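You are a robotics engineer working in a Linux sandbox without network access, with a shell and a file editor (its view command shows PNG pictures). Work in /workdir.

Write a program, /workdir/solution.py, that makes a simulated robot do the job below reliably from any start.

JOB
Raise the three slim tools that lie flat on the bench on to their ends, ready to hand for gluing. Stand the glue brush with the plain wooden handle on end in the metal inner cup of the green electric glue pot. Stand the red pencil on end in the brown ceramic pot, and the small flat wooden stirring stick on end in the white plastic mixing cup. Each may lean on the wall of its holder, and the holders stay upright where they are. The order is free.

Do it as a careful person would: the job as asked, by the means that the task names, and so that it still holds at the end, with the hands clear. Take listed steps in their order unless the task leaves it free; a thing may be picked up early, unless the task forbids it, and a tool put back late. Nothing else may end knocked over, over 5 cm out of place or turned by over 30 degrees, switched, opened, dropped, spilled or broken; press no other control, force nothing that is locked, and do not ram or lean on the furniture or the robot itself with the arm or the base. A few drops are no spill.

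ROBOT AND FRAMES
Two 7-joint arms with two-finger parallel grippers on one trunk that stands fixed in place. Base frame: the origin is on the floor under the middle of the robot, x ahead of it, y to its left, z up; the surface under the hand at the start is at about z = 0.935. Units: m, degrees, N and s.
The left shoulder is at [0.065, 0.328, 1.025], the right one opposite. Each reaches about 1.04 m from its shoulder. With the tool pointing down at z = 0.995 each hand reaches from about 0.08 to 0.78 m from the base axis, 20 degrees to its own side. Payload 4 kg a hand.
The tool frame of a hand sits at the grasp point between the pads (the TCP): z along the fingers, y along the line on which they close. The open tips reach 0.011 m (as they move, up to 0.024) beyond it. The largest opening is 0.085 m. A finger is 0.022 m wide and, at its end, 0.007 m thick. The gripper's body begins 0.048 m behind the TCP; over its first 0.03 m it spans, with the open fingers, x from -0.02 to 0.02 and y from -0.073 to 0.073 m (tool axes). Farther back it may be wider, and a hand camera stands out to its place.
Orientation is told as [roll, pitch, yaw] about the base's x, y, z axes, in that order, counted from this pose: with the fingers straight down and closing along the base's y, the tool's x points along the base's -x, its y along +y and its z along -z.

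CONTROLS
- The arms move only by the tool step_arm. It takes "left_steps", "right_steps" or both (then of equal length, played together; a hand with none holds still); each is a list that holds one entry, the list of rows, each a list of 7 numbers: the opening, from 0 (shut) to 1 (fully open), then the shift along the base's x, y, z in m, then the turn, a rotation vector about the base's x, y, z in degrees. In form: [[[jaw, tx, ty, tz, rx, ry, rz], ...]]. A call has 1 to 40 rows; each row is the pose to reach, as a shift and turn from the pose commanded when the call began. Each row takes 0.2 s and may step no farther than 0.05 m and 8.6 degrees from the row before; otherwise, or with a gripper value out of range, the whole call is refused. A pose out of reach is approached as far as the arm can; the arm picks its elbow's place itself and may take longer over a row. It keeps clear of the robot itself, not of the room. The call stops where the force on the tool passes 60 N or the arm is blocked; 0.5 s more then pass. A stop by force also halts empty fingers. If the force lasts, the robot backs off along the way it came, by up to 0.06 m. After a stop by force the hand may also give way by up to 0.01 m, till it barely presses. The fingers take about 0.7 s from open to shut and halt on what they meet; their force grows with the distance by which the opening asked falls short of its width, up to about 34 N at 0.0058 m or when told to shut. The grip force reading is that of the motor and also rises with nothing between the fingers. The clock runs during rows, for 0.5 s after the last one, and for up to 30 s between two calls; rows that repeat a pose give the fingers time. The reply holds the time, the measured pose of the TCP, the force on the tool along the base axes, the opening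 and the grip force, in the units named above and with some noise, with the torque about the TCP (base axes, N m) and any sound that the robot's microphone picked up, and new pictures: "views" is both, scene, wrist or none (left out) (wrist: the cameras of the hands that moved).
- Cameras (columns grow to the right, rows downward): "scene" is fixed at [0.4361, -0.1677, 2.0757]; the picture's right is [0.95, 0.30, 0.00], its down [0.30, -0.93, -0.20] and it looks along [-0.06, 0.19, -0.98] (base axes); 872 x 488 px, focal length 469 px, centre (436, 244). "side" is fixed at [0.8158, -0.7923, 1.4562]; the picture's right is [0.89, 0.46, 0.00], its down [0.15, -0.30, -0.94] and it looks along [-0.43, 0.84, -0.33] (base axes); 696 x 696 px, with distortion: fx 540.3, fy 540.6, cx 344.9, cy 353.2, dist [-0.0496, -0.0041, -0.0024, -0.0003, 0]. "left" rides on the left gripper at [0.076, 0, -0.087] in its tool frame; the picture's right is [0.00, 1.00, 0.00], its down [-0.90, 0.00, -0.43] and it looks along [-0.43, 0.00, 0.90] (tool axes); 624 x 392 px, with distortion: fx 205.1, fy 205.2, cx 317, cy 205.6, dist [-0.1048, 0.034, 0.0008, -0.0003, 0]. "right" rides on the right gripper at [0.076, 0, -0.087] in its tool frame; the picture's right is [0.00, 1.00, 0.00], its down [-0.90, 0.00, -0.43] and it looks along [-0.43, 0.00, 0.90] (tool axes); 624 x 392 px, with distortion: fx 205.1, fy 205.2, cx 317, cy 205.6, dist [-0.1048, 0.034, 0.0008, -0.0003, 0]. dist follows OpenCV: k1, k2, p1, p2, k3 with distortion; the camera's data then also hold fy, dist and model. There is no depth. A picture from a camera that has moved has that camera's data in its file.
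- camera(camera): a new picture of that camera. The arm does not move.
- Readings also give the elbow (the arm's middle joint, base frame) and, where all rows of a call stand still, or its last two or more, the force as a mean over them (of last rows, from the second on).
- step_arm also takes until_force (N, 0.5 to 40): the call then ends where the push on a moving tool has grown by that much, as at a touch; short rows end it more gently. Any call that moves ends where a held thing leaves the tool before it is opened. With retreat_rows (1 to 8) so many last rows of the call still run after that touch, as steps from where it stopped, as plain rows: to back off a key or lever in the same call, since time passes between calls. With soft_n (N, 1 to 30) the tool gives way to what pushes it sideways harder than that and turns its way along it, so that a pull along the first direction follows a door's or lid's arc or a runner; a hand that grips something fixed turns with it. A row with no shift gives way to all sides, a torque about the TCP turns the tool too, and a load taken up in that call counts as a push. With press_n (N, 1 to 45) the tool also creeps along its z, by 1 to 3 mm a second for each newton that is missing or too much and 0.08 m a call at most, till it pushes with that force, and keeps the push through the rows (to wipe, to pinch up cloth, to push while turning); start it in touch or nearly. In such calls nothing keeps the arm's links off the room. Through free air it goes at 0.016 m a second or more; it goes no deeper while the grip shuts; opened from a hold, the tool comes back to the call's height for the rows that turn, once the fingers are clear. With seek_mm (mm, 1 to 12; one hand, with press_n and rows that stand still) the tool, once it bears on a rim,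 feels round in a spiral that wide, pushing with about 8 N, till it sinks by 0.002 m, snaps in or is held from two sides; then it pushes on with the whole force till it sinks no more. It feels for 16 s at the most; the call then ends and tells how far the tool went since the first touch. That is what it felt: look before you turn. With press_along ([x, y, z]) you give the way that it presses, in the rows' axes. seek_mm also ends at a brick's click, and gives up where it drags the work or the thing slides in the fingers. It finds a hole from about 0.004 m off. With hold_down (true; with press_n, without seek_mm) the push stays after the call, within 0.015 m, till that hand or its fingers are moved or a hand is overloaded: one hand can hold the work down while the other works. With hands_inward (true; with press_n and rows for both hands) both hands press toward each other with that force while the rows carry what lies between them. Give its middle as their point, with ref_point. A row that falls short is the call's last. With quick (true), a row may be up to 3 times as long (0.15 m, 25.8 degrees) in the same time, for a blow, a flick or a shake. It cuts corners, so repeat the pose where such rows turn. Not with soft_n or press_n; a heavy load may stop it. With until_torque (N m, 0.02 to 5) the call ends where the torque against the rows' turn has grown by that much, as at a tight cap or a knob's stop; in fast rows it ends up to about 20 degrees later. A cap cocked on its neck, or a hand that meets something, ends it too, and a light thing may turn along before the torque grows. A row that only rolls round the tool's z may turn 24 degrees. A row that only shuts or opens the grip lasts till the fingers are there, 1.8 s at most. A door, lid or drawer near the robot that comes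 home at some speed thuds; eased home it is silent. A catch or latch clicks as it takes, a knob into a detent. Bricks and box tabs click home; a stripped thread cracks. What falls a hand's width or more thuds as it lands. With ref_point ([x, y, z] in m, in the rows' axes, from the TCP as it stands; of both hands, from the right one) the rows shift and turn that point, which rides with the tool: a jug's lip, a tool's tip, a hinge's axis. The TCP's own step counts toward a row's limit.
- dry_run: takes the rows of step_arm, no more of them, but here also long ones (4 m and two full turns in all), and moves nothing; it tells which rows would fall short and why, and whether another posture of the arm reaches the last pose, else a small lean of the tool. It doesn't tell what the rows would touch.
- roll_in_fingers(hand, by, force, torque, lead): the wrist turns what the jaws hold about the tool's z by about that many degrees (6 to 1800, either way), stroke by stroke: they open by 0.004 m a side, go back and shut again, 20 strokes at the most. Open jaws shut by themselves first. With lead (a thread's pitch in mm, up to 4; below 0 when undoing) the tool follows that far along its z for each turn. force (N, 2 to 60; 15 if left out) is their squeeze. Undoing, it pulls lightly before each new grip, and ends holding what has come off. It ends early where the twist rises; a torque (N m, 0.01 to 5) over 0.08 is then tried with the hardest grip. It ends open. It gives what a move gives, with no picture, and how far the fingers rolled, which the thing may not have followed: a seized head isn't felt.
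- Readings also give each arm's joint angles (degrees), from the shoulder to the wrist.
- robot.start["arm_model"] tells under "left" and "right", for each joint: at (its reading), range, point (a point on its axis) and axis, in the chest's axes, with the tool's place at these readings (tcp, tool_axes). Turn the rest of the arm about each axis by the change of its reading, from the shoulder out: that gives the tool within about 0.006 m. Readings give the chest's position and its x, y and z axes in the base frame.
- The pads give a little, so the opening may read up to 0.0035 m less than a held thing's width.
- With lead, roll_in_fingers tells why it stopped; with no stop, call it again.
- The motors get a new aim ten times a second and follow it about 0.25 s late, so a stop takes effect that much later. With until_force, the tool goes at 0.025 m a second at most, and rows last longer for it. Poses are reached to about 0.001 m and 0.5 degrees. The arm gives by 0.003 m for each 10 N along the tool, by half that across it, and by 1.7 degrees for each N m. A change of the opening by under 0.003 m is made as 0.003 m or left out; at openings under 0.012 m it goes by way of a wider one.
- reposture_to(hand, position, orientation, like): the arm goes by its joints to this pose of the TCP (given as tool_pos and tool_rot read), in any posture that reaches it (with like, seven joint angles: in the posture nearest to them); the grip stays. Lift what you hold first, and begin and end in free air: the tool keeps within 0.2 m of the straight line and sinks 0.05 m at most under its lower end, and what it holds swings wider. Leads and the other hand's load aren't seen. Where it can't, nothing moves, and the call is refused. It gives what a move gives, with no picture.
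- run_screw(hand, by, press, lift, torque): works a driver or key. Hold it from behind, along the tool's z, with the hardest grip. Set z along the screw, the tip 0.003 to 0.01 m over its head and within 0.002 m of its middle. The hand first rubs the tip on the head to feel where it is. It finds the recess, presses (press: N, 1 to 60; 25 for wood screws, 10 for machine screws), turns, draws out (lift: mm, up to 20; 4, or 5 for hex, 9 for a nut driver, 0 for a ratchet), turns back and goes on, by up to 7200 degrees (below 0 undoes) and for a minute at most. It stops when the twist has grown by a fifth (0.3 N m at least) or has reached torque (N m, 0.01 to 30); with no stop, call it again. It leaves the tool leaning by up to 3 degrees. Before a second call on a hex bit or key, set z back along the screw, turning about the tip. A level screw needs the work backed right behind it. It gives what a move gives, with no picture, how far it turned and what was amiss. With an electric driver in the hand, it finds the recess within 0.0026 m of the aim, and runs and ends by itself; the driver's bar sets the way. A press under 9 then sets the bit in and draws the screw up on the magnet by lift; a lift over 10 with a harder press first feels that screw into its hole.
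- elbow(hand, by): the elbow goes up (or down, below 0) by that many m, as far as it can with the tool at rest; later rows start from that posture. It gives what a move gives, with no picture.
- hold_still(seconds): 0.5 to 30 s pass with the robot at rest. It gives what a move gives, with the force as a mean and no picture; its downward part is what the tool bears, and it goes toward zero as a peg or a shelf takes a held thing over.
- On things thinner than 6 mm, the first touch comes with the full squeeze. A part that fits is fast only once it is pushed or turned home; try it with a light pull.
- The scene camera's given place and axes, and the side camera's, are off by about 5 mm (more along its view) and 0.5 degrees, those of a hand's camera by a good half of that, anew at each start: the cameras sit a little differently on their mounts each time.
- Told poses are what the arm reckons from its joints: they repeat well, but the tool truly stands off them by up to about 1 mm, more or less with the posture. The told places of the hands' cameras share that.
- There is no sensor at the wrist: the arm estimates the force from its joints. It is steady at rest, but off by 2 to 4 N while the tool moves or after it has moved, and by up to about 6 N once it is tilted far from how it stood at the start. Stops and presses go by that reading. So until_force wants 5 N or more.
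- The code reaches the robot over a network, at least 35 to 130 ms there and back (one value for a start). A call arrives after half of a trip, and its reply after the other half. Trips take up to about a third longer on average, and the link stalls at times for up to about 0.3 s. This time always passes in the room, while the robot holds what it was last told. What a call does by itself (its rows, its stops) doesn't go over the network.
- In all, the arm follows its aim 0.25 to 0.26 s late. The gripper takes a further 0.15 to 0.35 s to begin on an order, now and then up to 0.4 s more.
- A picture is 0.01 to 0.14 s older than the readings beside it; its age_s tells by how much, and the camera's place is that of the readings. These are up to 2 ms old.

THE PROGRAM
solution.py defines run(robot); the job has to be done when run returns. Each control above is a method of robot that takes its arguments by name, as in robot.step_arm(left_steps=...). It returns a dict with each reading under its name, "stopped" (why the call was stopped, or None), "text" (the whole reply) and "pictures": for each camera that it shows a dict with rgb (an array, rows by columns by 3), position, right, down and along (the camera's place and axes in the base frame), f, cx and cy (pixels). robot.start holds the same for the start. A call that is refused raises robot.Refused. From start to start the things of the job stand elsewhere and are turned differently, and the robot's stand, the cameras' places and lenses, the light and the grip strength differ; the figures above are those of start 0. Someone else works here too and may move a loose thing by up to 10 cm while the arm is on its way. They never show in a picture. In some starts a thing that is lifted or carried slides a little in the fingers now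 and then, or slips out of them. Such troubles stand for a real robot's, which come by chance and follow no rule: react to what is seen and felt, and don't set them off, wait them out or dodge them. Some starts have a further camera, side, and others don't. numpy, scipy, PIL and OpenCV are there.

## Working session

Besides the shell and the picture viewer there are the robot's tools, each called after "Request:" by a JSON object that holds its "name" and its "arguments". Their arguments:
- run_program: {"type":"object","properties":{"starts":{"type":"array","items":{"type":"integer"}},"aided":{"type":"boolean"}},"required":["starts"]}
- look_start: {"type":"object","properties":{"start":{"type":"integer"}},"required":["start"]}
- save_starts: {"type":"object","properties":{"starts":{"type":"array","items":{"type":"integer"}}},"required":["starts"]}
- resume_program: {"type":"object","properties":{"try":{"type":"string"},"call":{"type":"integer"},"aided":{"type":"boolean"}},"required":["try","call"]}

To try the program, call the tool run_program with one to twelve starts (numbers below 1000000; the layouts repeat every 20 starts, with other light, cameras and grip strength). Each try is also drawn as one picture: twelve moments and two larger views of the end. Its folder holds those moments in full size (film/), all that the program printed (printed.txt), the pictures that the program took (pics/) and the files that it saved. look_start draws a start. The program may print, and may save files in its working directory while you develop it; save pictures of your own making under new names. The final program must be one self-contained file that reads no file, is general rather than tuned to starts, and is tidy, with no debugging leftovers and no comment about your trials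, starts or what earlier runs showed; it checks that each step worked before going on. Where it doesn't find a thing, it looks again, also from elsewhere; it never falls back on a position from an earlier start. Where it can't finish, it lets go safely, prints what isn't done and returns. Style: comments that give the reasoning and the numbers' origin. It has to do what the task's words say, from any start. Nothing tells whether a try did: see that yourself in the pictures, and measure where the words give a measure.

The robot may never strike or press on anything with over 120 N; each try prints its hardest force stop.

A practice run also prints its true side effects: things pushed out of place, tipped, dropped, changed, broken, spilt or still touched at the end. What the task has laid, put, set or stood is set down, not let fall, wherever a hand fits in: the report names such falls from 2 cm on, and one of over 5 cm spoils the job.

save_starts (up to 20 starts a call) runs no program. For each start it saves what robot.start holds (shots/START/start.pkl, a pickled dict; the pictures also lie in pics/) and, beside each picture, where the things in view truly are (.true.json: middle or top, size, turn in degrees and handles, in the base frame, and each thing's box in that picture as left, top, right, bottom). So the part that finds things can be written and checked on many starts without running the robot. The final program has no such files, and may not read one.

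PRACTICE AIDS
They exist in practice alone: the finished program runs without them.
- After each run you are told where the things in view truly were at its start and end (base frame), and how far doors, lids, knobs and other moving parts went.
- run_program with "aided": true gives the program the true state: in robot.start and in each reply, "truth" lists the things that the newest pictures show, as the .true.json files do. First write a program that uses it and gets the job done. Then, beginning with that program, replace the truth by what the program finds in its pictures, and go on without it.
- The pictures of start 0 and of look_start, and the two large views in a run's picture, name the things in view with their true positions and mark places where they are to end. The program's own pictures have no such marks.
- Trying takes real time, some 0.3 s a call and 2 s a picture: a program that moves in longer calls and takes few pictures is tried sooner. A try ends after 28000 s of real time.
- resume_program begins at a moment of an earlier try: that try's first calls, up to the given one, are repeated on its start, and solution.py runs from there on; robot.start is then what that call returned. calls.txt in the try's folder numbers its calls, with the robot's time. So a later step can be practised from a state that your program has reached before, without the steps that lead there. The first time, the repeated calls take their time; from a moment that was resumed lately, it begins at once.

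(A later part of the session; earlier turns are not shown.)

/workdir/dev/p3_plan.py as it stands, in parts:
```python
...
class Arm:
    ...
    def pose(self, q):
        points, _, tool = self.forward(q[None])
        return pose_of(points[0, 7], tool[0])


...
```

Request:
{"name": "run_program", "arguments": {"starts": [20,21,23,25,26,27,28,29,30,31,32,33], "aided": true}}

```text
start 20: the program ran to its end; ended at 302 s after 152 calls; force stops 0; side effects: none; picture: runs/014_start20/film.png
truly, at the start (base frame, m): glue brush middle [0.35, 0.233, 0.943], turned -90.0 degrees; glue pot liner middle [0.775, 0.15, 1.056], turned -90.0 degrees; stirring stick middle [0.369, 0.15, 0.938], turned -177.0 degrees; mixing cup middle [0.439, 0.02, 0.978], turned -39.0 degrees; pencil middle [0.393, -0.207, 0.939], turned 33.0 degrees; brush jar middle [0.423, -0.325, 0.977], turned 175.0 degrees; kitchen scale tare button middle [0.584, 0.425, 0.954], slid to -0.0 (shut 0.0, open 0.002); white keytop middle [0.65, -0.335, 0.956], turned -90.0 degrees; white keytop middle [0.65, -0.37, 0.956], turned -90.0 degrees; white keytop middle [0.65, -0.3, 0.956], turned -90.0 degrees; white keytop middle [0.65, -0.405, 0.956], turned -90.0 degrees; white keytop middle [0.65, -0.44, 0.956], turned -90.0 degrees; white keytop middle [0.65, -0.475, 0.956], turned -90.0 degrees; keytop rack middle [0.647, -0.44, 0.95], turned -90.0 degrees; white keytop middle [0.65, -0.51, 0.956], turned -90.0 degrees; white keytop middle [0.65, -0.545, 0.956], turned -90.0 degrees
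truly, at the end (base frame, m): glue brush middle [0.763, 0.172, 1.065], turned 27.0 degrees; glue pot liner middle [0.775, 0.152, 1.056], turned -89.0 degrees; stirring stick middle [0.432, 0.051, 1.019], turned 103.0 degrees; mixing cup middle [0.439, 0.02, 0.978], turned -39.0 degrees; pencil middle [0.409, -0.342, 1.025], turned -123.0 degrees; brush jar middle [0.423, -0.325, 0.977], turned 175.0 degrees; kitchen scale tare button middle [0.584, 0.425, 0.954], slid to -0.0 (shut 0.0, open 0.002); white keytop middle [0.65, -0.475, 0.956], turned -90.0 degrees; white keytop middle [0.65, -0.44, 0.956], turned -90.0 degrees; white keytop middle [0.65, -0.51, 0.956], turned -90.0 degrees; white keytop middle [0.65, -0.405, 0.956], turned -90.0 degrees; white keytop middle [0.65, -0.545, 0.956], turned -90.0 degrees; polishing rag middle [0.412, 0.745, 0.938], its own corners [[0.301, 0.832, 0.938], [0.328, 0.635, 0.941], [0.523, 0.661, 0.939], [0.499, 0.855, 0.938]], 100% lying open; white keytop middle [0.65, -0.37, 0.956], turned -90.0 degrees; white keytop middle [0.65, -0.58, 0.956], turned -90.0 degrees; white keytop middle [0.65, -0.335, 0.956], turned -90.0 degrees
truly, parts that move: kitchen scale tare button slides from 0 (shut) to 2 (open) mm: -0 at the start, -0 to -0 on the way, -0 at the end; dial turns from 0 (shut) to 355 (open) degrees: 0 at the start, 0 to 0 on the way, 0 at the end; glue pot switch turns from -14 (shut) to 14 (open) degrees: -14 at the start, -14 to -14 on the way, -14 at the end; jacket thermometer needle turns from 0 (shut) to 270 (open) degrees: 0 at the start, 0 to 0 on the way, 0 at the end

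start 21: the program ran to its end; ended at 268 s after 123 calls; force stops 0; side effects: none; picture: runs/014_start21/film.png
truly, at the start (base frame, m): glue brush middle [0.3, 0.233, 0.943], turned -90.0 degrees; glue pot liner middle [0.725, 0.15, 1.056], turned -90.0 degrees; stirring stick middle [0.339, -0.058, 0.938], turned -154.0 degrees; mixing cup middle [0.266, 0.103, 0.978], turned 83.0 degrees; pencil middle [0.262, -0.362, 0.939], turned 68.0 degrees; brush jar middle [0.28, -0.206, 0.977], turned -3.0 degrees; kitchen scale tare button middle [0.534, 0.425, 0.954], slid to -0.0 (shut 0.0, open 0.002); white keytop middle [0.6, -0.335, 0.956], turned -90.0 degrees; white keytop middle [0.6, -0.37, 0.956], turned -90.0 degrees; white keytop middle [0.6, -0.3, 0.956], turned -90.0 degrees; white keytop middle [0.6, -0.405, 0.956], turned -90.0 degrees; white keytop middle [0.6, -0.44, 0.956], turned -90.0 degrees; white keytop middle [0.6, -0.475, 0.956], turned -90.0 degrees; keytop rack middle [0.597, -0.44, 0.95], turned -90.0 degrees; white keytop middle [0.6, -0.51, 0.956], turned -90.0 degrees; white keytop middle [0.6, -0.545, 0.956], turned -90.0 degrees
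truly, at the end (base frame, m): glue brush middle [0.72, 0.191, 1.089], turned 76.0 degrees; glue pot liner middle [0.725, 0.15, 1.056], turned -90.0 degrees; stirring stick middle [0.268, 0.134, 1.019], turned -95.0 degrees; mixing cup middle [0.266, 0.103, 0.978], turned 83.0 degrees; pencil middle [0.278, -0.228, 1.024], turned -88.0 degrees; brush jar middle [0.28, -0.206, 0.977], turned -3.0 degrees; kitchen scale tare button middle [0.534, 0.425, 0.954], slid to -0.0 (shut 0.0, open 0.002); white keytop middle [0.6, -0.475, 0.956], turned -90.0 degrees; white keytop middle [0.6, -0.44, 0.956], turned -90.0 degrees; white keytop middle [0.6, -0.51, 0.956], turned -90.0 degrees; white keytop middle [0.6, -0.405, 0.956], turned -90.0 degrees; white keytop middle [0.6, -0.545, 0.956], turned -90.0 degrees; white keytop middle [0.6, -0.37, 0.956], turned -90.0 degrees; polishing rag middle [0.362, 0.745, 0.938], its own corners [[0.251, 0.832, 0.938], [0.278, 0.635, 0.941], [0.473, 0.661, 0.939], [0.449, 0.855, 0.938]], 100% lying open; white keytop middle [0.6, -0.58, 0.956], turned -90.0 degrees; white keytop middle [0.6, -0.335, 0.956], turned -90.0 degrees
truly, parts that move: kitchen scale tare button slides from 0 (shut) to 2 (open) mm: -0 at the start, -0 to -0 on the way, -0 at the end; glue pot switch turns from -14 (shut) to 14 (open) degrees: -14 at the start, -14 to -14 on the way, -14 at the end; jacket thermometer needle turns from 0 (shut) to 270 (open) degrees: 0 at the start, 0 to 0 on the way, 0 at the end; dial turns from 0 (shut) to 355 (open) degrees: 0 at the start, 0 to 0 on the way, 0 at the end

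start 23: the program ran to its end; ended at 344 s after 143 calls; force stops 0; side effects: none; picture: runs/014_start23/film.png
truly, at the start (base frame, m): glue brush middle [0.3, 0.233, 0.943], turned -90.0 degrees; glue pot liner middle [0.725, 0.15, 1.056], turned -90.0 degrees; stirring stick middle [0.286, 0.04, 0.938], turned -104.0 degrees; mixing cup middle [0.402, 0.127, 0.978], turned 82.0 degrees; pencil middle [0.412, -0.244, 0.939], turned 9.0 degrees; brush jar middle [0.336, -0.133, 0.977], turned -101.0 degrees; kitchen scale tare button middle [0.534, 0.425, 0.954], slid to -0.0 (shut 0.0, open 0.002); white keytop middle [0.6, -0.335, 0.956], turned -90.0 degrees; white keytop middle [0.6, -0.37, 0.956], turned -90.0 degrees; white keytop middle [0.6, -0.3, 0.956], turned -90.0 degrees; white keytop middle [0.6, -0.405, 0.956], turned -90.0 degrees; white keytop middle [0.6, -0.44, 0.956], turned -90.0 degrees; white keytop middle [0.6, -0.475, 0.956], turned -90.0 degrees; keytop rack middle [0.597, -0.44, 0.95], turned -90.0 degrees; white keytop middle [0.6, -0.51, 0.956], turned -90.0 degrees; white keytop middle [0.6, -0.545, 0.956], turned -90.0 degrees
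truly, at the end (base frame, m): glue brush middle [0.718, 0.191, 1.088], turned 76.0 degrees; glue pot liner middle [0.725, 0.15, 1.056], turned -90.0 degrees; stirring stick middle [0.395, 0.158, 1.019], turned 101.0 degrees; mixing cup middle [0.402, 0.128, 0.978], turned 83.0 degrees; pencil middle [0.338, -0.151, 1.015], turned 93.0 degrees; brush jar middle [0.336, -0.133, 0.977], turned -101.0 degrees; kitchen scale tare button middle [0.534, 0.425, 0.954], slid to -0.0 (shut 0.0, open 0.002); white keytop middle [0.6, -0.475, 0.956], turned -90.0 degrees; white keytop middle [0.6, -0.44, 0.956], turned -90.0 degrees; white keytop middle [0.6, -0.51, 0.956], turned -90.0 degrees; white keytop middle [0.6, -0.405, 0.956], turned -90.0 degrees; white keytop middle [0.6, -0.545, 0.956], turned -90.0 degrees; white keytop middle [0.6, -0.37, 0.956], turned -90.0 degrees; polishing rag middle [0.362, 0.745, 0.938], its own corners [[0.251, 0.832, 0.938], [0.278, 0.635, 0.941], [0.473, 0.661, 0.939], [0.449, 0.855, 0.938]], 100% lying open; white keytop middle [0.6, -0.58, 0.956], turned -90.0 degrees; white keytop middle [0.6, -0.335, 0.956], turned -90.0 degrees
truly, parts that move: kitchen scale tare button slides from 0 (shut) to 2 (open) mm: -0 at the start, -0 to -0 on the way, -0 at the end; glue pot switch turns from -14 (shut) to 14 (open) degrees: -14 at the start, -14 to -14 on the way, -14 at the end; dial turns from 0 (shut) to 355 (open) degrees: 0 at the start, 0 to 0 on the way, 0 at the end; jacket thermometer needle turns from 0 (shut) to 270 (open) degrees: 0 at the start, 0 to 0 on the way, 0 at the end

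start 25: the program ran to its end; ended at 204 s after 96 calls; force stops 0; side effects: none; picture: runs/014_start25/film.png
truly, at the start (base frame, m): glue brush middle [0.35, 0.233, 0.943], turned -90.0 degrees; glue pot liner middle [0.775, 0.15, 1.056], turned -90.0 degrees; stirring stick middle [0.344, -0.119, 0.938], turned 90.0 degrees; mixing cup middle [0.438, 0.138, 0.978], turned -134.0 degrees; pencil middle [0.413, -0.12, 0.939], turned -105.0 degrees; brush jar middle [0.442, -0.259, 0.977], turned -148.0 degrees; kitchen scale tare button middle [0.584, 0.425, 0.954], slid to -0.0 (shut 0.0, open 0.002); white keytop middle [0.65, -0.335, 0.956], turned -90.0 degrees; white keytop middle [0.65, -0.37, 0.956], turned -90.0 degrees; white keytop middle [0.65, -0.3, 0.956], turned -90.0 degrees; white keytop middle [0.65, -0.405, 0.956], turned -90.0 degrees; white keytop middle [0.65, -0.44, 0.956], turned -90.0 degrees; white keytop middle [0.65, -0.475, 0.956], turned -90.0 degrees; keytop rack middle [0.647, -0.44, 0.95], turned -90.0 degrees; white keytop middle [0.65, -0.51, 0.956], turned -90.0 degrees; white keytop middle [0.65, -0.545, 0.956], turned -90.0 degrees
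truly, at the end (base frame, m): glue brush middle [0.771, 0.191, 1.088], turned 80.0 degrees; glue pot liner middle [0.775, 0.15, 1.056], turned -90.0 degrees; stirring stick middle [0.44, 0.1, 1.019], turned -88.0 degrees; mixing cup middle [0.438, 0.131, 0.978], turned -129.0 degrees; pencil middle [0.44, -0.278, 1.016], turned -104.0 degrees; brush jar middle [0.442, -0.259, 0.977], turned -148.0 degrees; polishing rag middle [0.412, 0.745, 0.938], its own corners [[0.301, 0.832, 0.938], [0.328, 0.635, 0.941], [0.523, 0.661, 0.939], [0.499, 0.855, 0.938]], 100% lying open; white keytop middle [0.65, -0.475, 0.956], turned -90.0 degrees; white keytop middle [0.65, -0.44, 0.956], turned -90.0 degrees; white keytop middle [0.65, -0.51, 0.956], turned -90.0 degrees; white keytop middle [0.65, -0.405, 0.956], turned -90.0 degrees; white keytop middle [0.65, -0.545, 0.956], turned -90.0 degrees; white keytop middle [0.65, -0.37, 0.956], turned -90.0 degrees; white keytop middle [0.65, -0.58, 0.956], turned -90.0 degrees; white keytop middle [0.65, -0.335, 0.956], turned -90.0 degrees; keytop rack middle [0.647, -0.44, 0.95], turned -90.0 degrees
truly, parts that move: kitchen scale tare button slides from 0 (shut) to 2 (open) mm: -0 at the start, -0 to -0 on the way, -0 at the end; glue pot switch turns from -14 (shut) to 14 (open) degrees: -14 at the start, -14 to -14 on the way, -14 at the end; liner thermometer needle turns from 0 (shut) to 270 (open) degrees: 0 at the start, 0 to 0 on the way, 0 at the end; dial turns from 0 (shut) to 355 (open) degrees: 0 at the start, 0 to 0 on the way, 0 at the end; jacket thermometer needle turns from 0 (shut) to 270 (open) degrees: 0 at the start, 0 to 0 on the way, 0 at the end

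start 26: the program ran to its end; ended at 257 s after 124 calls; force stops 0; side effects: none; picture: runs/014_start26/film.png
truly, at the start (base frame, m): glue brush middle [0.35, 0.183, 0.943], turned -90.0 degrees; glue pot liner middle [0.775, 0.1, 1.056], turned -90.0 degrees; stirring stick middle [0.347, 0.067, 0.938], turned 80.0 degrees; mixing cup middle [0.466, 0.09, 0.978], turned 71.0 degrees; pencil middle [0.419, -0.364, 0.939], turned -20.0 degrees; brush jar middle [0.322, -0.28, 0.977], turned -92.0 degrees; kitchen scale tare button middle [0.584, 0.375, 0.954], slid to -0.0 (shut 0.0, open 0.002); white keytop middle [0.65, -0.35, 0.956], turned -90.0 degrees; white keytop middle [0.65, -0.385, 0.956], turned -90.0 degrees; white keytop middle [0.65, -0.42, 0.956], turned -90.0 degrees; white keytop middle [0.65, -0.455, 0.956], turned -90.0 degrees; white keytop middle [0.65, -0.49, 0.956], turned -90.0 degrees; white keytop middle [0.65, -0.525, 0.956], turned -90.0 degrees; kitchen scale middle [0.67, 0.43, 0.944], turned -90.0 degrees; keytop rack middle [0.647, -0.49, 0.95], turned -90.0 degrees; key lead middle [0.682, -0.262, 0.944], turned -90.0 degrees
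truly, at the end (base frame, m): glue brush middle [0.773, 0.142, 1.088], turned 77.0 degrees; glue pot liner middle [0.775, 0.1, 1.056], turned -90.0 degrees; stirring stick middle [0.457, 0.121, 1.019], turned 100.0 degrees; mixing cup middle [0.465, 0.091, 0.978], turned 69.0 degrees; pencil middle [0.322, -0.299, 1.014], turned 88.0 degrees; brush jar middle [0.322, -0.28, 0.977], turned -92.0 degrees; polishing rag middle [0.412, 0.695, 0.938], its own corners [[0.301, 0.782, 0.938], [0.328, 0.585, 0.941], [0.523, 0.611, 0.939], [0.499, 0.805, 0.938]], 100% lying open; kitchen scale tare button middle [0.584, 0.375, 0.954], slid to -0.0 (shut 0.0, open 0.002); white keytop middle [0.65, -0.455, 0.956], turned -90.0 degrees; white keytop middle [0.65, -0.49, 0.956], turned -90.0 degrees; white keytop middle [0.65, -0.42, 0.956], turned -90.0 degrees; white keytop middle [0.65, -0.525, 0.956], turned -90.0 degrees; white keytop middle [0.65, -0.385, 0.956], turned -90.0 degrees; white keytop middle [0.65, -0.56, 0.956], turned -90.0 degrees; white keytop middle [0.65, -0.35, 0.956], turned -90.0 degrees; sanding block middle [0.6, 0.63, 0.95], turned -10.0 degrees
truly, parts that move: kitchen scale tare button slides from 0 (shut) to 2 (open) mm: -0 at the start, -0 to -0 on the way, -0 at the end; glue pot switch turns from -14 (shut) to 14 (open) degrees: -14 at the start, -14 to -14 on the way, -14 at the end; dial turns from 0 (shut) to 355 (open) degrees: 0 at the start, 0 to 0 on the way, 0 at the end; jacket thermometer needle turns from 0 (shut) to 270 (open) degrees: 0 at the start, 0 to 0 on the way, 0 at the end; liner thermometer needle turns from 0 (shut) to 270 (open) degrees: 0 at the start, 0 to 0 on the way, 0 at the end

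start 27: the program ran to its end; ended at 184 s after 84 calls; force stops 0; side effects: none; picture: runs/014_start27/film.png
truly, at the start (base frame, m): glue brush middle [0.3, 0.183, 0.943], turned -90.0 degrees; glue pot liner middle [0.725, 0.1, 1.056], turned -90.0 degrees; stirring stick middle [0.346, -0.022, 0.938], turned -10.0 degrees; mixing cup middle [0.374, 0.088, 0.978], turned -9.0 degrees; pencil middle [0.365, -0.295, 0.939], turned -76.0 degrees; brush jar middle [0.406, -0.157, 0.977], turned 89.0 degrees; kitchen scale tare button middle [0.534, 0.375, 0.954], slid to -0.0 (shut 0.0, open 0.002); white keytop middle [0.6, -0.35, 0.956], turned -90.0 degrees; white keytop middle [0.6, -0.385, 0.956], turned -90.0 degrees; white keytop middle [0.6, -0.42, 0.956], turned -90.0 degrees; white keytop middle [0.6, -0.455, 0.956], turned -90.0 degrees; white keytop middle [0.6, -0.49, 0.956], turned -90.0 degrees; kitchen scale middle [0.62, 0.43, 0.944], turned -90.0 degrees; key lead middle [0.632, -0.262, 0.944], turned -90.0 degrees; white keytop middle [0.6, -0.525, 0.956], turned -90.0 degrees; keytop rack middle [0.597, -0.49, 0.95], turned -90.0 degrees
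truly, at the end (base frame, m): glue brush middle [0.689, 0.081, 1.088], turned 47.0 degrees; glue pot liner middle [0.725, 0.1, 1.056], turned -90.0 degrees; stirring stick middle [0.386, 0.057, 1.018], turned 113.0 degrees; mixing cup middle [0.374, 0.086, 0.978], turned -7.0 degrees; pencil middle [0.406, -0.18, 1.025], turned -103.0 degrees; brush jar middle [0.406, -0.157, 0.977], turned 89.0 degrees; kitchen scale tare button middle [0.534, 0.375, 0.954], slid to -0.0 (shut 0.0, open 0.002); polishing rag middle [0.362, 0.695, 0.938], its own corners [[0.251, 0.782, 0.938], [0.278, 0.585, 0.941], [0.473, 0.611, 0.939], [0.449, 0.805, 0.938]], 100% lying open; white keytop middle [0.6, -0.455, 0.956], turned -90.0 degrees; white keytop middle [0.6, -0.49, 0.956], turned -90.0 degrees; white keytop middle [0.6, -0.42, 0.956], turned -90.0 degrees; white keytop middle [0.6, -0.525, 0.956], turned -90.0 degrees; white keytop middle [0.6, -0.385, 0.956], turned -90.0 degrees; white keytop middle [0.6, -0.56, 0.956], turned -90.0 degrees; white keytop middle [0.6, -0.35, 0.956], turned -90.0 degrees; white keytop middle [0.6, -0.595, 0.956], turned -90.0 degrees
truly, parts that move: kitchen scale tare button slides from 0 (shut) to 2 (open) mm: -0 at the start, -0 to -0 on the way, -0 at the end; glue pot switch turns from -14 (shut) to 14 (open) degrees: -14 at the start, -14 to -14 on the way, -14 at the end; dial turns from 0 (shut) to 355 (open) degrees: 0 at the start, 0 to 0 on the way, 0 at the end; jacket thermometer needle turns from 0 (shut) to 270 (open) degrees: 0 at the start, 0 to 0 on the way, 0 at the end

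start 28: the program ran to its end; ended at 246 s after 114 calls; force stops 0; side effects: none; picture: runs/014_start28/film.png
truly, at the start (base frame, m): glue brush middle [0.25, 0.233, 0.943], turned -90.0 degrees; glue pot liner middle [0.675, 0.15, 1.056], turned -90.0 degrees; stirring stick middle [0.261, -0.032, 0.938], turned -35.0 degrees; mixing cup middle [0.368, 0.302, 0.978], turned 172.0 degrees; pencil middle [0.329, -0.383, 0.939], turned 7.0 degrees; brush jar middle [0.268, -0.295, 0.977], turned 95.0 degrees; kitchen scale tare button middle [0.484, 0.425, 0.954], slid to -0.0 (shut 0.0, open 0.002); white keytop middle [0.55, -0.335, 0.956], turned -90.0 degrees; white keytop middle [0.55, -0.37, 0.956], turned -90.0 degrees; white keytop middle [0.55, -0.3, 0.956], turned -90.0 degrees; white keytop middle [0.55, -0.405, 0.956], turned -90.0 degrees; white keytop middle [0.55, -0.44, 0.956], turned -90.0 degrees; white keytop middle [0.55, -0.475, 0.956], turned -90.0 degrees; keytop rack middle [0.547, -0.44, 0.95], turned -90.0 degrees; white keytop middle [0.55, -0.51, 0.956], turned -90.0 degrees; kitchen scale middle [0.57, 0.48, 0.944], turned -90.0 degrees
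truly, at the end (base frame, m): glue brush middle [0.643, 0.177, 1.089], turned 122.0 degrees; glue pot liner middle [0.675, 0.15, 1.056], turned -90.0 degrees; stirring stick middle [0.347, 0.325, 1.019], turned -51.0 degrees; mixing cup middle [0.368, 0.302, 0.978], turned 172.0 degrees; pencil middle [0.277, -0.315, 1.022], turned -70.0 degrees; brush jar middle [0.268, -0.295, 0.977], turned 95.0 degrees; kitchen scale tare button middle [0.484, 0.425, 0.954], slid to -0.0 (shut 0.0, open 0.002); white keytop middle [0.55, -0.475, 0.956], turned -90.0 degrees; white keytop middle [0.55, -0.44, 0.956], turned -90.0 degrees; white keytop middle [0.55, -0.51, 0.956], turned -90.0 degrees; white keytop middle [0.55, -0.405, 0.956], turned -90.0 degrees; white keytop middle [0.55, -0.545, 0.956], turned -90.0 degrees; white keytop middle [0.55, -0.37, 0.956], turned -90.0 degrees; white keytop middle [0.55, -0.58, 0.956], turned -90.0 degrees; white keytop middle [0.55, -0.335, 0.956], turned -90.0 degrees; keytop rack middle [0.547, -0.44, 0.95], turned -90.0 degrees
truly, parts that move: kitchen scale tare button slides from 0 (shut) to 2 (open) mm: -0 at the start, -0 to -0 on the way, -0 at the end; glue pot switch turns from -14 (shut) to 14 (open) degrees: -14 at the start, -14 to -14 on the way, -14 at the end; dial turns from 0 (shut) to 355 (open) degrees: 0 at the start, 0 to 0 on the way, 0 at the end; jacket thermometer needle turns from 0 (shut) to 270 (open) degrees: 0 at the start, 0 to 0 on the way, 0 at the end

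start 29: the program ran to its end; ended at 230 s after 107 calls; force stops 0; side effects: none; picture: runs/014_start29/film.png
truly, at the start (base frame, m): glue brush middle [0.35, 0.183, 0.943], turned -90.0 degrees; glue pot liner middle [0.775, 0.1, 1.056], turned -90.0 degrees; stirring stick middle [0.391, 0.224, 0.938], turned 172.0 degrees; mixing cup middle [0.456, 0.093, 0.978], turned -65.0 degrees; pencil middle [0.489, -0.308, 0.939], turned 82.0 degrees; brush jar middle [0.453, -0.097, 0.977], turned -60.0 degrees; kitchen scale tare button middle [0.584, 0.375, 0.954], slid to -0.0 (shut 0.0, open 0.002); white keytop middle [0.65, -0.35, 0.956], turned -90.0 degrees; white keytop middle [0.65, -0.385, 0.956], turned -90.0 degrees; white keytop middle [0.65, -0.42, 0.956], turned -90.0 degrees; white keytop middle [0.65, -0.455, 0.956], turned -90.0 degrees; white keytop middle [0.65, -0.49, 0.956], turned -90.0 degrees; white keytop middle [0.65, -0.525, 0.956], turned -90.0 degrees; kitchen scale middle [0.67, 0.43, 0.944], turned -90.0 degrees; keytop rack middle [0.647, -0.49, 0.95], turned -90.0 degrees; key lead middle [0.682, -0.262, 0.944], turned -90.0 degrees
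truly, at the end (base frame, m): glue brush middle [0.743, 0.07, 1.088], turned 79.0 degrees; glue pot liner middle [0.772, 0.1, 1.056], turned -86.0 degrees; stirring stick middle [0.424, 0.021, 1.019], turned -108.0 degrees; mixing cup middle [0.432, 0.052, 0.978], turned -73.0 degrees; pencil middle [0.455, -0.12, 1.024], turned 101.0 degrees; brush jar middle [0.453, -0.097, 0.977], turned -60.0 degrees; polishing rag middle [0.412, 0.695, 0.938], its own corners [[0.301, 0.782, 0.938], [0.328, 0.585, 0.941], [0.523, 0.611, 0.939], [0.499, 0.805, 0.938]], 100% lying open; kitchen scale tare button middle [0.584, 0.375, 0.954], slid to -0.0 (shut 0.0, open 0.002); white keytop middle [0.65, -0.455, 0.956], turned -90.0 degrees; white keytop middle [0.65, -0.49, 0.956], turned -90.0 degrees; white keytop middle [0.65, -0.42, 0.956], turned -90.0 degrees; white keytop middle [0.65, -0.525, 0.956], turned -90.0 degrees; white keytop middle [0.65, -0.385, 0.956], turned -90.0 degrees; white keytop middle [0.65, -0.56, 0.956], turned -90.0 degrees; white keytop middle [0.65, -0.35, 0.956], turned -90.0 degrees; sanding block middle [0.6, 0.63, 0.95], turned -10.0 degrees
truly, parts that move: kitchen scale tare button slides from 0 (shut) to 2 (open) mm: -0 at the start, -0 to -0 on the way, -0 at the end; dial turns from 0 (shut) to 355 (open) degrees: 0 at the start, 0 to 0 on the way, 0 at the end; glue pot switch turns from -14 (shut) to 14 (open) degrees: -14 at the start, -14 to -14 on the way, -14 at the end; jacket thermometer needle turns from 0 (shut) to 270 (open) degrees: 0 at the start, 0 to 0 on the way, 0 at the end

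start 30: the program ran to its end; ended at 202 s after 94 calls; force stops 0; side effects: none; picture: runs/014_start30/film.png
truly, at the start (base frame, m): glue brush middle [0.3, 0.233, 0.943], turned -90.0 degrees; glue pot liner middle [0.725, 0.15, 1.056], turned -90.0 degrees; stirring stick middle [0.296, 0.071, 0.938], turned 49.0 degrees; mixing cup middle [0.414, 0.141, 0.978], turned -102.0 degrees; pencil middle [0.346, -0.062, 0.939], turned -13.0 degrees; brush jar middle [0.402, -0.216, 0.977], turned 176.0 degrees; kitchen scale tare button middle [0.534, 0.425, 0.954], slid to -0.0 (shut 0.0, open 0.002); white keytop middle [0.6, -0.335, 0.956], turned -90.0 degrees; white keytop middle [0.6, -0.37, 0.956], turned -90.0 degrees; white keytop middle [0.6, -0.3, 0.956], turned -90.0 degrees; white keytop middle [0.6, -0.405, 0.956], turned -90.0 degrees; white keytop middle [0.6, -0.44, 0.956], turned -90.0 degrees; white keytop middle [0.6, -0.475, 0.956], turned -90.0 degrees; keytop rack middle [0.597, -0.44, 0.95], turned -90.0 degrees; white keytop middle [0.6, -0.51, 0.956], turned -90.0 degrees; white keytop middle [0.6, -0.545, 0.956], turned -90.0 degrees
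truly, at the end (base frame, m): glue brush middle [0.714, 0.11, 1.088], turned 109.0 degrees; glue pot liner middle [0.725, 0.15, 1.056], turned -90.0 degrees; stirring stick middle [0.406, 0.171, 1.018], turned -73.0 degrees; mixing cup middle [0.414, 0.141, 0.978], turned -102.0 degrees; pencil middle [0.382, -0.216, 1.014], turned -9.0 degrees; brush jar middle [0.4, -0.218, 0.977], turned 171.0 degrees; kitchen scale tare button middle [0.534, 0.425, 0.954], slid to -0.0 (shut 0.0, open 0.002); white keytop middle [0.6, -0.475, 0.956], turned -90.0 degrees; white keytop middle [0.6, -0.44, 0.956], turned -90.0 degrees; white keytop middle [0.6, -0.51, 0.956], turned -90.0 degrees; white keytop middle [0.6, -0.405, 0.956], turned -90.0 degrees; white keytop middle [0.6, -0.545, 0.956], turned -90.0 degrees; white keytop middle [0.6, -0.37, 0.956], turned -90.0 degrees; polishing rag middle [0.362, 0.745, 0.938], its own corners [[0.251, 0.832, 0.938], [0.278, 0.635, 0.941], [0.473, 0.661, 0.939], [0.449, 0.855, 0.938]], 100% lying open; white keytop middle [0.6, -0.58, 0.956], turned -90.0 degrees; white keytop middle [0.6, -0.335, 0.956], turned -90.0 degrees
truly, parts that move: kitchen scale tare button slides from 0 (shut) to 2 (open) mm: -0 at the start, -0 to -0 on the way, -0 at the end; glue pot switch turns from -14 (shut) to 14 (open) degrees: -14 at the start, -14 to -14 on the way, -14 at the end; dial turns from 0 (shut) to 355 (open) degrees: 0 at the start, 0 to 0 on the way, 0 at the end; ink pad lid turns from 0 (shut) to 165 (open) degrees: -0 at the start, -0 to -0 on the way, -0 at the end; jacket thermometer needle turns from 0 (shut) to 270 (open) degrees: 0 at the start, 0 to 0 on the way, 0 at the end

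start 31: the program ran to its end; ended at 236 s after 110 calls; force stops 0; side effects: none; picture: runs/014_start31/film.png
truly, at the start (base frame, m): glue brush middle [0.3, 0.233, 0.943], turned -90.0 degrees; glue pot liner middle [0.725, 0.15, 1.056], turned -90.0 degrees; stirring stick middle [0.262, 0.007, 0.938], turned -102.0 degrees; mixing cup middle [0.412, 0.129, 0.978], turned 14.0 degrees; pencil middle [0.317, -0.26, 0.939], turned 130.0 degrees; brush jar middle [0.414, 0.026, 0.977], turned 122.0 degrees; kitchen scale tare button middle [0.534, 0.425, 0.954], slid to -0.0 (shut 0.0, open 0.002); white keytop middle [0.6, -0.335, 0.956], turned -90.0 degrees; white keytop middle [0.6, -0.37, 0.956], turned -90.0 degrees; white keytop middle [0.6, -0.3, 0.956], turned -90.0 degrees; white keytop middle [0.6, -0.405, 0.956], turned -90.0 degrees; white keytop middle [0.6, -0.44, 0.956], turned -90.0 degrees; white keytop middle [0.6, -0.475, 0.956], turned -90.0 degrees; keytop rack middle [0.597, -0.44, 0.95], turned -90.0 degrees; white keytop middle [0.6, -0.51, 0.956], turned -90.0 degrees; white keytop middle [0.6, -0.545, 0.956], turned -90.0 degrees
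truly, at the end (base frame, m): glue brush middle [0.715, 0.193, 1.088], turned 80.0 degrees; glue pot liner middle [0.722, 0.152, 1.056], turned -93.0 degrees; stirring stick middle [0.405, 0.097, 1.018], turned -102.0 degrees; mixing cup middle [0.412, 0.128, 0.978], turned 14.0 degrees; pencil middle [0.414, 0.007, 1.016], turned -91.0 degrees; brush jar middle [0.414, 0.026, 0.977], turned 122.0 degrees; kitchen scale tare button middle [0.534, 0.425, 0.954], slid to -0.0 (shut 0.0, open 0.002); white keytop middle [0.6, -0.475, 0.956], turned -90.0 degrees; white keytop middle [0.6, -0.44, 0.956], turned -90.0 degrees; white keytop middle [0.6, -0.51, 0.956], turned -90.0 degrees; white keytop middle [0.6, -0.405, 0.956], turned -90.0 degrees; white keytop middle [0.6, -0.545, 0.956], turned -90.0 degrees; white keytop middle [0.6, -0.37, 0.956], turned -90.0 degrees; polishing rag middle [0.362, 0.745, 0.938], its own corners [[0.251, 0.832, 0.938], [0.278, 0.635, 0.941], [0.473, 0.661, 0.939], [0.449, 0.855, 0.938]], 100% lying open; white keytop middle [0.6, -0.58, 0.956], turned -90.0 degrees; white keytop middle [0.6, -0.335, 0.956], turned -90.0 degrees
truly, parts that move: kitchen scale tare button slides from 0 (shut) to 2 (open) mm: -0 at the start, -0 to -0 on the way, -0 at the end; glue pot switch turns from -14 (shut) to 14 (open) degrees: -14 at the start, -14 to -14 on the way, -14 at the end; jacket thermometer needle turns from 0 (shut) to 270 (open) degrees: 0 at the start, 0 to 0 on the way, 0 at the end; dial turns from 0 (shut) to 355 (open) degrees: 0 at the start, 0 to 0 on the way, 0 at the end; liner thermometer needle turns from 0 (shut) to 270 (open) degrees: 0 at the start, 0 to 0 on the way, 0 at the end

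start 32: the program ran to its end; ended at 276 s after 130 calls; force stops 0; side effects: none; picture: runs/014_start32/film.png
truly, at the start (base frame, m): glue brush middle [0.35, 0.233, 0.943], turned -90.0 degrees; glue pot liner middle [0.775, 0.15, 1.056], turned -90.0 degrees; stirring stick middle [0.341, -0.009, 0.938], turned -43.0 degrees; mixing cup middle [0.4, 0.127, 0.978], turned -137.0 degrees; pencil middle [0.392, -0.404, 0.939], turned 24.0 degrees; brush jar middle [0.501, -0.313, 0.977], turned 153.0 degrees; kitchen scale tare button middle [0.584, 0.425, 0.954], slid to -0.0 (shut 0.0, open 0.002); white keytop middle [0.65, -0.335, 0.956], turned -90.0 degrees; white keytop middle [0.65, -0.37, 0.956], turned -90.0 degrees; white keytop middle [0.65, -0.3, 0.956], turned -90.0 degrees; white keytop middle [0.65, -0.405, 0.956], turned -90.0 degrees; white keytop middle [0.65, -0.44, 0.956], turned -90.0 degrees; white keytop middle [0.65, -0.475, 0.956], turned -90.0 degrees; keytop rack middle [0.647, -0.44, 0.95], turned -90.0 degrees; white keytop middle [0.65, -0.51, 0.956], turned -90.0 degrees; white keytop middle [0.65, -0.545, 0.956], turned -90.0 degrees
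truly, at the end (base frame, m): glue brush middle [0.755, 0.166, 1.065], turned 59.0 degrees; glue pot liner middle [0.774, 0.152, 1.056], turned -90.0 degrees; stirring stick middle [0.407, 0.107, 1.006], turned 108.0 degrees; mixing cup middle [0.4, 0.127, 0.978], turned -137.0 degrees; pencil middle [0.491, -0.293, 1.024], turned -60.0 degrees; brush jar middle [0.501, -0.313, 0.977], turned 154.0 degrees; kitchen scale tare button middle [0.584, 0.425, 0.954], slid to -0.0 (shut 0.0, open 0.002); polishing rag middle [0.412, 0.745, 0.938], its own corners [[0.301, 0.832, 0.938], [0.328, 0.635, 0.941], [0.523, 0.661, 0.939], [0.499, 0.855, 0.938]], 100% lying open; white keytop middle [0.65, -0.475, 0.956], turned -90.0 degrees; white keytop middle [0.65, -0.44, 0.956], turned -90.0 degrees; white keytop middle [0.65, -0.51, 0.956], turned -90.0 degrees; white keytop middle [0.65, -0.405, 0.956], turned -90.0 degrees; white keytop middle [0.65, -0.545, 0.956], turned -90.0 degrees; white keytop middle [0.65, -0.37, 0.956], turned -90.0 degrees; white keytop middle [0.65, -0.58, 0.956], turned -90.0 degrees; white keytop middle [0.65, -0.335, 0.956], turned -90.0 degrees
truly, parts that move: kitchen scale tare button slides from 0 (shut) to 2 (open) mm: -0 at the start, -0 to -0 on the way, -0 at the end; glue pot switch turns from -14 (shut) to 14 (open) degrees: -14 at the start, -14 to -14 on the way, -14 at the end; dial turns from 0 (shut) to 355 (open) degrees: 0 at the start, 0 to 0 on the way, 0 at the end; jacket thermometer needle turns from 0 (shut) to 270 (open) degrees: 0 at the start, 0 to 0 on the way, 0 at the end; liner thermometer needle turns from 0 (shut) to 270 (open) degrees: 0 at the start, 0 to 0 on the way, 0 at the end

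start 33: the program ran to its end; ended at 203 s after 93 calls; force stops 0; side effects: none; picture: runs/014_start33/film.png
truly, at the start (base frame, m): glue brush middle [0.3, 0.233, 0.943], turned -90.0 degrees; glue pot liner middle [0.725, 0.15, 1.056], turned -90.0 degrees; stirring stick middle [0.308, -0.01, 0.938], turned -101.0 degrees; mixing cup middle [0.41, 0.032, 0.978], turned 0.0 degrees; pencil middle [0.299, -0.219, 0.939], turned -171.0 degrees; brush jar middle [0.435, -0.174, 0.977], turned 170.0 degrees; kitchen scale tare button middle [0.534, 0.425, 0.954], slid to -0.0 (shut 0.0, open 0.002); white keytop middle [0.6, -0.335, 0.956], turned -90.0 degrees; white keytop middle [0.6, -0.37, 0.956], turned -90.0 degrees; white keytop middle [0.6, -0.3, 0.956], turned -90.0 degrees; white keytop middle [0.6, -0.405, 0.956], turned -90.0 degrees; white keytop middle [0.6, -0.44, 0.956], turned -90.0 degrees; white keytop middle [0.6, -0.475, 0.956], turned -90.0 degrees; keytop rack middle [0.597, -0.44, 0.95], turned -90.0 degrees; white keytop middle [0.6, -0.51, 0.956], turned -90.0 degrees; white keytop middle [0.6, -0.545, 0.956], turned -90.0 degrees
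truly, at the end (base frame, m): glue brush middle [0.726, 0.196, 1.087], turned 100.0 degrees; glue pot liner middle [0.724, 0.153, 1.056], turned -93.0 degrees; stirring stick middle [0.402, 0.0, 1.019], turned -102.0 degrees; mixing cup middle [0.41, 0.03, 0.978], turned -2.0 degrees; pencil middle [0.426, -0.195, 1.025], turned -115.0 degrees; brush jar middle [0.435, -0.174, 0.977], turned 170.0 degrees; kitchen scale tare button middle [0.534, 0.425, 0.954], slid to -0.0 (shut 0.0, open 0.002); white keytop middle [0.6, -0.475, 0.956], turned -90.0 degrees; white keytop middle [0.6, -0.44, 0.956], turned -90.0 degrees; white keytop middle [0.6, -0.51, 0.956], turned -90.0 degrees; white keytop middle [0.6, -0.405, 0.956], turned -90.0 degrees; white keytop middle [0.6, -0.545, 0.956], turned -90.0 degrees; white keytop middle [0.6, -0.37, 0.956], turned -90.0 degrees; polishing rag middle [0.362, 0.745, 0.938], its own corners [[0.251, 0.832, 0.938], [0.278, 0.635, 0.941], [0.473, 0.661, 0.939], [0.449, 0.855, 0.938]], 100% lying open; white keytop middle [0.6, -0.58, 0.956], turned -90.0 degrees; white keytop middle [0.6, -0.335, 0.956], turned -90.0 degrees
truly, parts that move: kitchen scale tare button slides from 0 (shut) to 2 (open) mm: -0 at the start, -0 to -0 on the way, -0 at the end; glue pot switch turns from -14 (shut) to 14 (open) degrees: -14 at the start, -14 to -14 on the way, -14 at the end; dial turns from 0 (shut) to 355 (open) degrees: 0 at the start, 0 to 0 on the way, 0 at the end
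```

```bash
cd /workdir; cat > dev/rep.sh <<'E'
#!/bin/bash
for d in runs/$1_start*; do echo "# $d"; grep -h '!!\|END' $d/lines.txt | sed 's/; the commanded pose.*//; s/stopped in row/row/' | cut -c1-${2:-150}; done
E
bash dev/rep.sh 014
```

```text
# runs/014_start20
  71.0 !!HOLDER SHIFT glue pot liner [0.775, 0.15, 1.056] [0.774, 0.154, 1.058] 3
 153.5 !!PRINT Setback with the stirring stick: it can't be gripped.
 172.4 !!TOOL SHIFT pencil [0.393, -0.207, 0.939] [0.459, -0.253, 0.939] 33.0 31.0
 219.8    match 40 overview/find pencil 0.69 [ 0.414 -0.408 87.738] err 66 !!FALSE
 283.1    match 53 overview/find pencil 0.71 [ 0.414 -0.41  86.593] err 68 !!FALSE
 302.2 END cpu 35 [('glue brush', 43), ('stirring stick', 99), ('pencil', 89)]
# runs/014_start21
 113.2 !!PRINT Setback with the stirring stick: it can't be brought to the mixing cup.
 263.9 END cpu 28 [('glue brush', 8), ('stirring stick', 98), ('pencil', 101)]
# runs/014_start23
  58.2 !!TOOL SHIFT glue brush [0.301, 0.235, 0.943] [0.242, 0.237, 0.946] -93.0 -93.0
  58.2 !!STOP fetch/pinch row 7 (left hand): the held thing left the tool
  58.2 !!PRINT Setback with the glue brush: the left hand didn't arrive (row 7 (left hand): the held thing left the tool
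  86.0 !!TOOL SHIFT stirring stick [0.286, 0.04, 0.938] [0.343, 0.101, 0.938] -104.0 -101.0
 123.2 !!STOP fetch/pinch row 5 (left hand): the held thing left the tool
 123.2 !!PRINT Setback with the stirring stick: the left hand didn't arrive (row 5 (left hand): the held thing left the tool
 340.1 END cpu 38 [('glue brush', 11), ('stirring stick', 99), ('pencil', 119)]
# runs/014_start25
  16.8 !!REACH survey/locate/look_at t hand out of reach, approached as far as the arm can: row 19 (row 19: joint 4, 6 at its end (1 is at the shoulde
  16.8 !!SHORT survey/locate/look_at [   0.647    0.121    1.228 -163.066   19.6     -0.094] [  0.657   0.111   1.231 200.1    20.      0.   ] [ 28.6 
 123.2 !!HOLDER SHIFT mixing cup [0.438, 0.138, 0.978] [0.438, 0.131, 0.978] 0
 190.2    match 32 overview/find pencil 0.73 [ 0.459 -0.307 88.99 ] err 34 !!FALSE
 203.9 END cpu 19 [('glue brush', 10), ('stirring stick', 99), ('pencil', 116)]
# runs/014_start26
 104.5 !!TOOL SHIFT stirring stick [0.347, 0.067, 0.938] [0.38, 0.122, 0.938] 80.0 80.0
 203.5    match 34 overview/find pencil 0.79 [  0.287  -0.375 260.158] err 84 !!FALSE
 221.0    match 39 survey/overview/find pencil 0.83 [ 0.29  -0.363 79.995] err 71 !!FALSE
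 238.8    match 44 overview/find pencil 0.77 [  0.291  -0.373 257.818] err 80 !!FALSE
 257.2 END cpu 32 [('glue brush', 11), ('stirring stick', 99), ('pencil', 115)]
# runs/014_start27
 179.2 END cpu 21 [('glue brush', 9), ('stirring stick', 99), ('pencil', 96)]
# runs/014_start28
 188.4 !!STOP stand row 25 (right hand): the force on the tool changed by as much as was asked
 200.9    match 32 overview/find pencil 0.68 [  0.305  -0.345 120.   ] err 41 !!FALSE
 218.0    match 37 survey/overview/find pencil 0.70 [  0.306  -0.344 119.5  ] err 41 !!FALSE
 232.0    match 41 overview/find pencil 0.70 [  0.307  -0.347 119.488] err 44 !!FALSE
 246.2 END cpu 29 [('glue brush', 7), ('stirring stick', 99), ('pencil', 107)]
# runs/014_start29
  73.2 !!REACH stands/look_at left hand out of reach, approached as far as the arm can: row 12 (row 12: joint 4 at its end (1 is at the shoulder); sho
  90.5 !!REFUSED reposture_to fetch/hover it found no way there; nothing moved
  90.5 !!REFUSED reposture_to fetch/hover it found no way there; nothing moved
  90.5 !!REFUSED reposture_to fetch/hover it found no way there; nothing moved
 115.3 !!REFUSED reposture_to fetch/hover it found no way there; nothing moved
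 115.3 !!REFUSED reposture_to fetch/hover it found no way there; nothing moved
 115.3 !!REFUSED reposture_to fetch/hover it found no way there; nothing moved
 138.8 !!HOLDER SHIFT mixing cup [0.456, 0.093, 0.978] [0.433, 0.056, 0.978] 0
 148.9 !!HOLDER SHIFT mixing cup [0.433, 0.056, 0.978] [0.432, 0.052, 0.978] 0
 229.5 END cpu 22 [('glue brush', 9), ('stirring stick', 99), ('pencil', 97)]
# runs/014_start30
  94.1 !!TOOL SHIFT stirring stick [0.296, 0.071, 0.938] [0.325, 0.163, 0.938] 49.0 48.0
 198.9 END cpu 24 [('glue brush', 9), ('stirring stick', 99), ('pencil', 114)]
# runs/014_start31
 147.7 !!TOOL SHIFT pencil [0.316, -0.261, 0.939] [0.307, -0.254, 0.939] 131.0 129.0
 147.7 !!STOP fetch/pinch row 6 (right hand): the held thing left the tool
 147.7 !!PRINT Setback with the pencil: the right hand didn't arrive (row 6 (right hand): the held thing left the tool
 220.2    match 38 overview/find pencil 0.62 [ 0.407 -0.028 84.791] err 36 !!FALSE
 236.0 END cpu 27 [('glue brush', 9), ('stirring stick', 102), ('pencil', 115)]
# runs/014_start32
  77.2 !!HOLDER SHIFT glue pot liner [0.775, 0.15, 1.056] [0.773, 0.153, 1.058] 2
 109.8 !!STOP fetch/pinch row 6 (right hand): the held thing left the tool
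 109.8 !!PRINT Setback with the stirring stick: the right hand didn't arrive (row 6 (right hand): the held thing left the tool
 139.2 !!STOP fetch/pinch row 6 (right hand): the held thing left the tool
 139.2 !!PRINT Setback with the pencil: the right hand didn't arrive (row 6 (right hand): the held thing left the tool
 272.8 END cpu 32 [('glue brush', 43), ('stirring stick', 125), ('pencil', 101)]
# runs/014_start33
  46.8 !!TOOL SHIFT glue brush [0.3, 0.233, 0.943] [0.336, 0.161, 0.943] -90.0 -87.0
 202.9 END cpu 22 [('glue brush', 15), ('stirring stick', 99), ('pencil', 96)]
```

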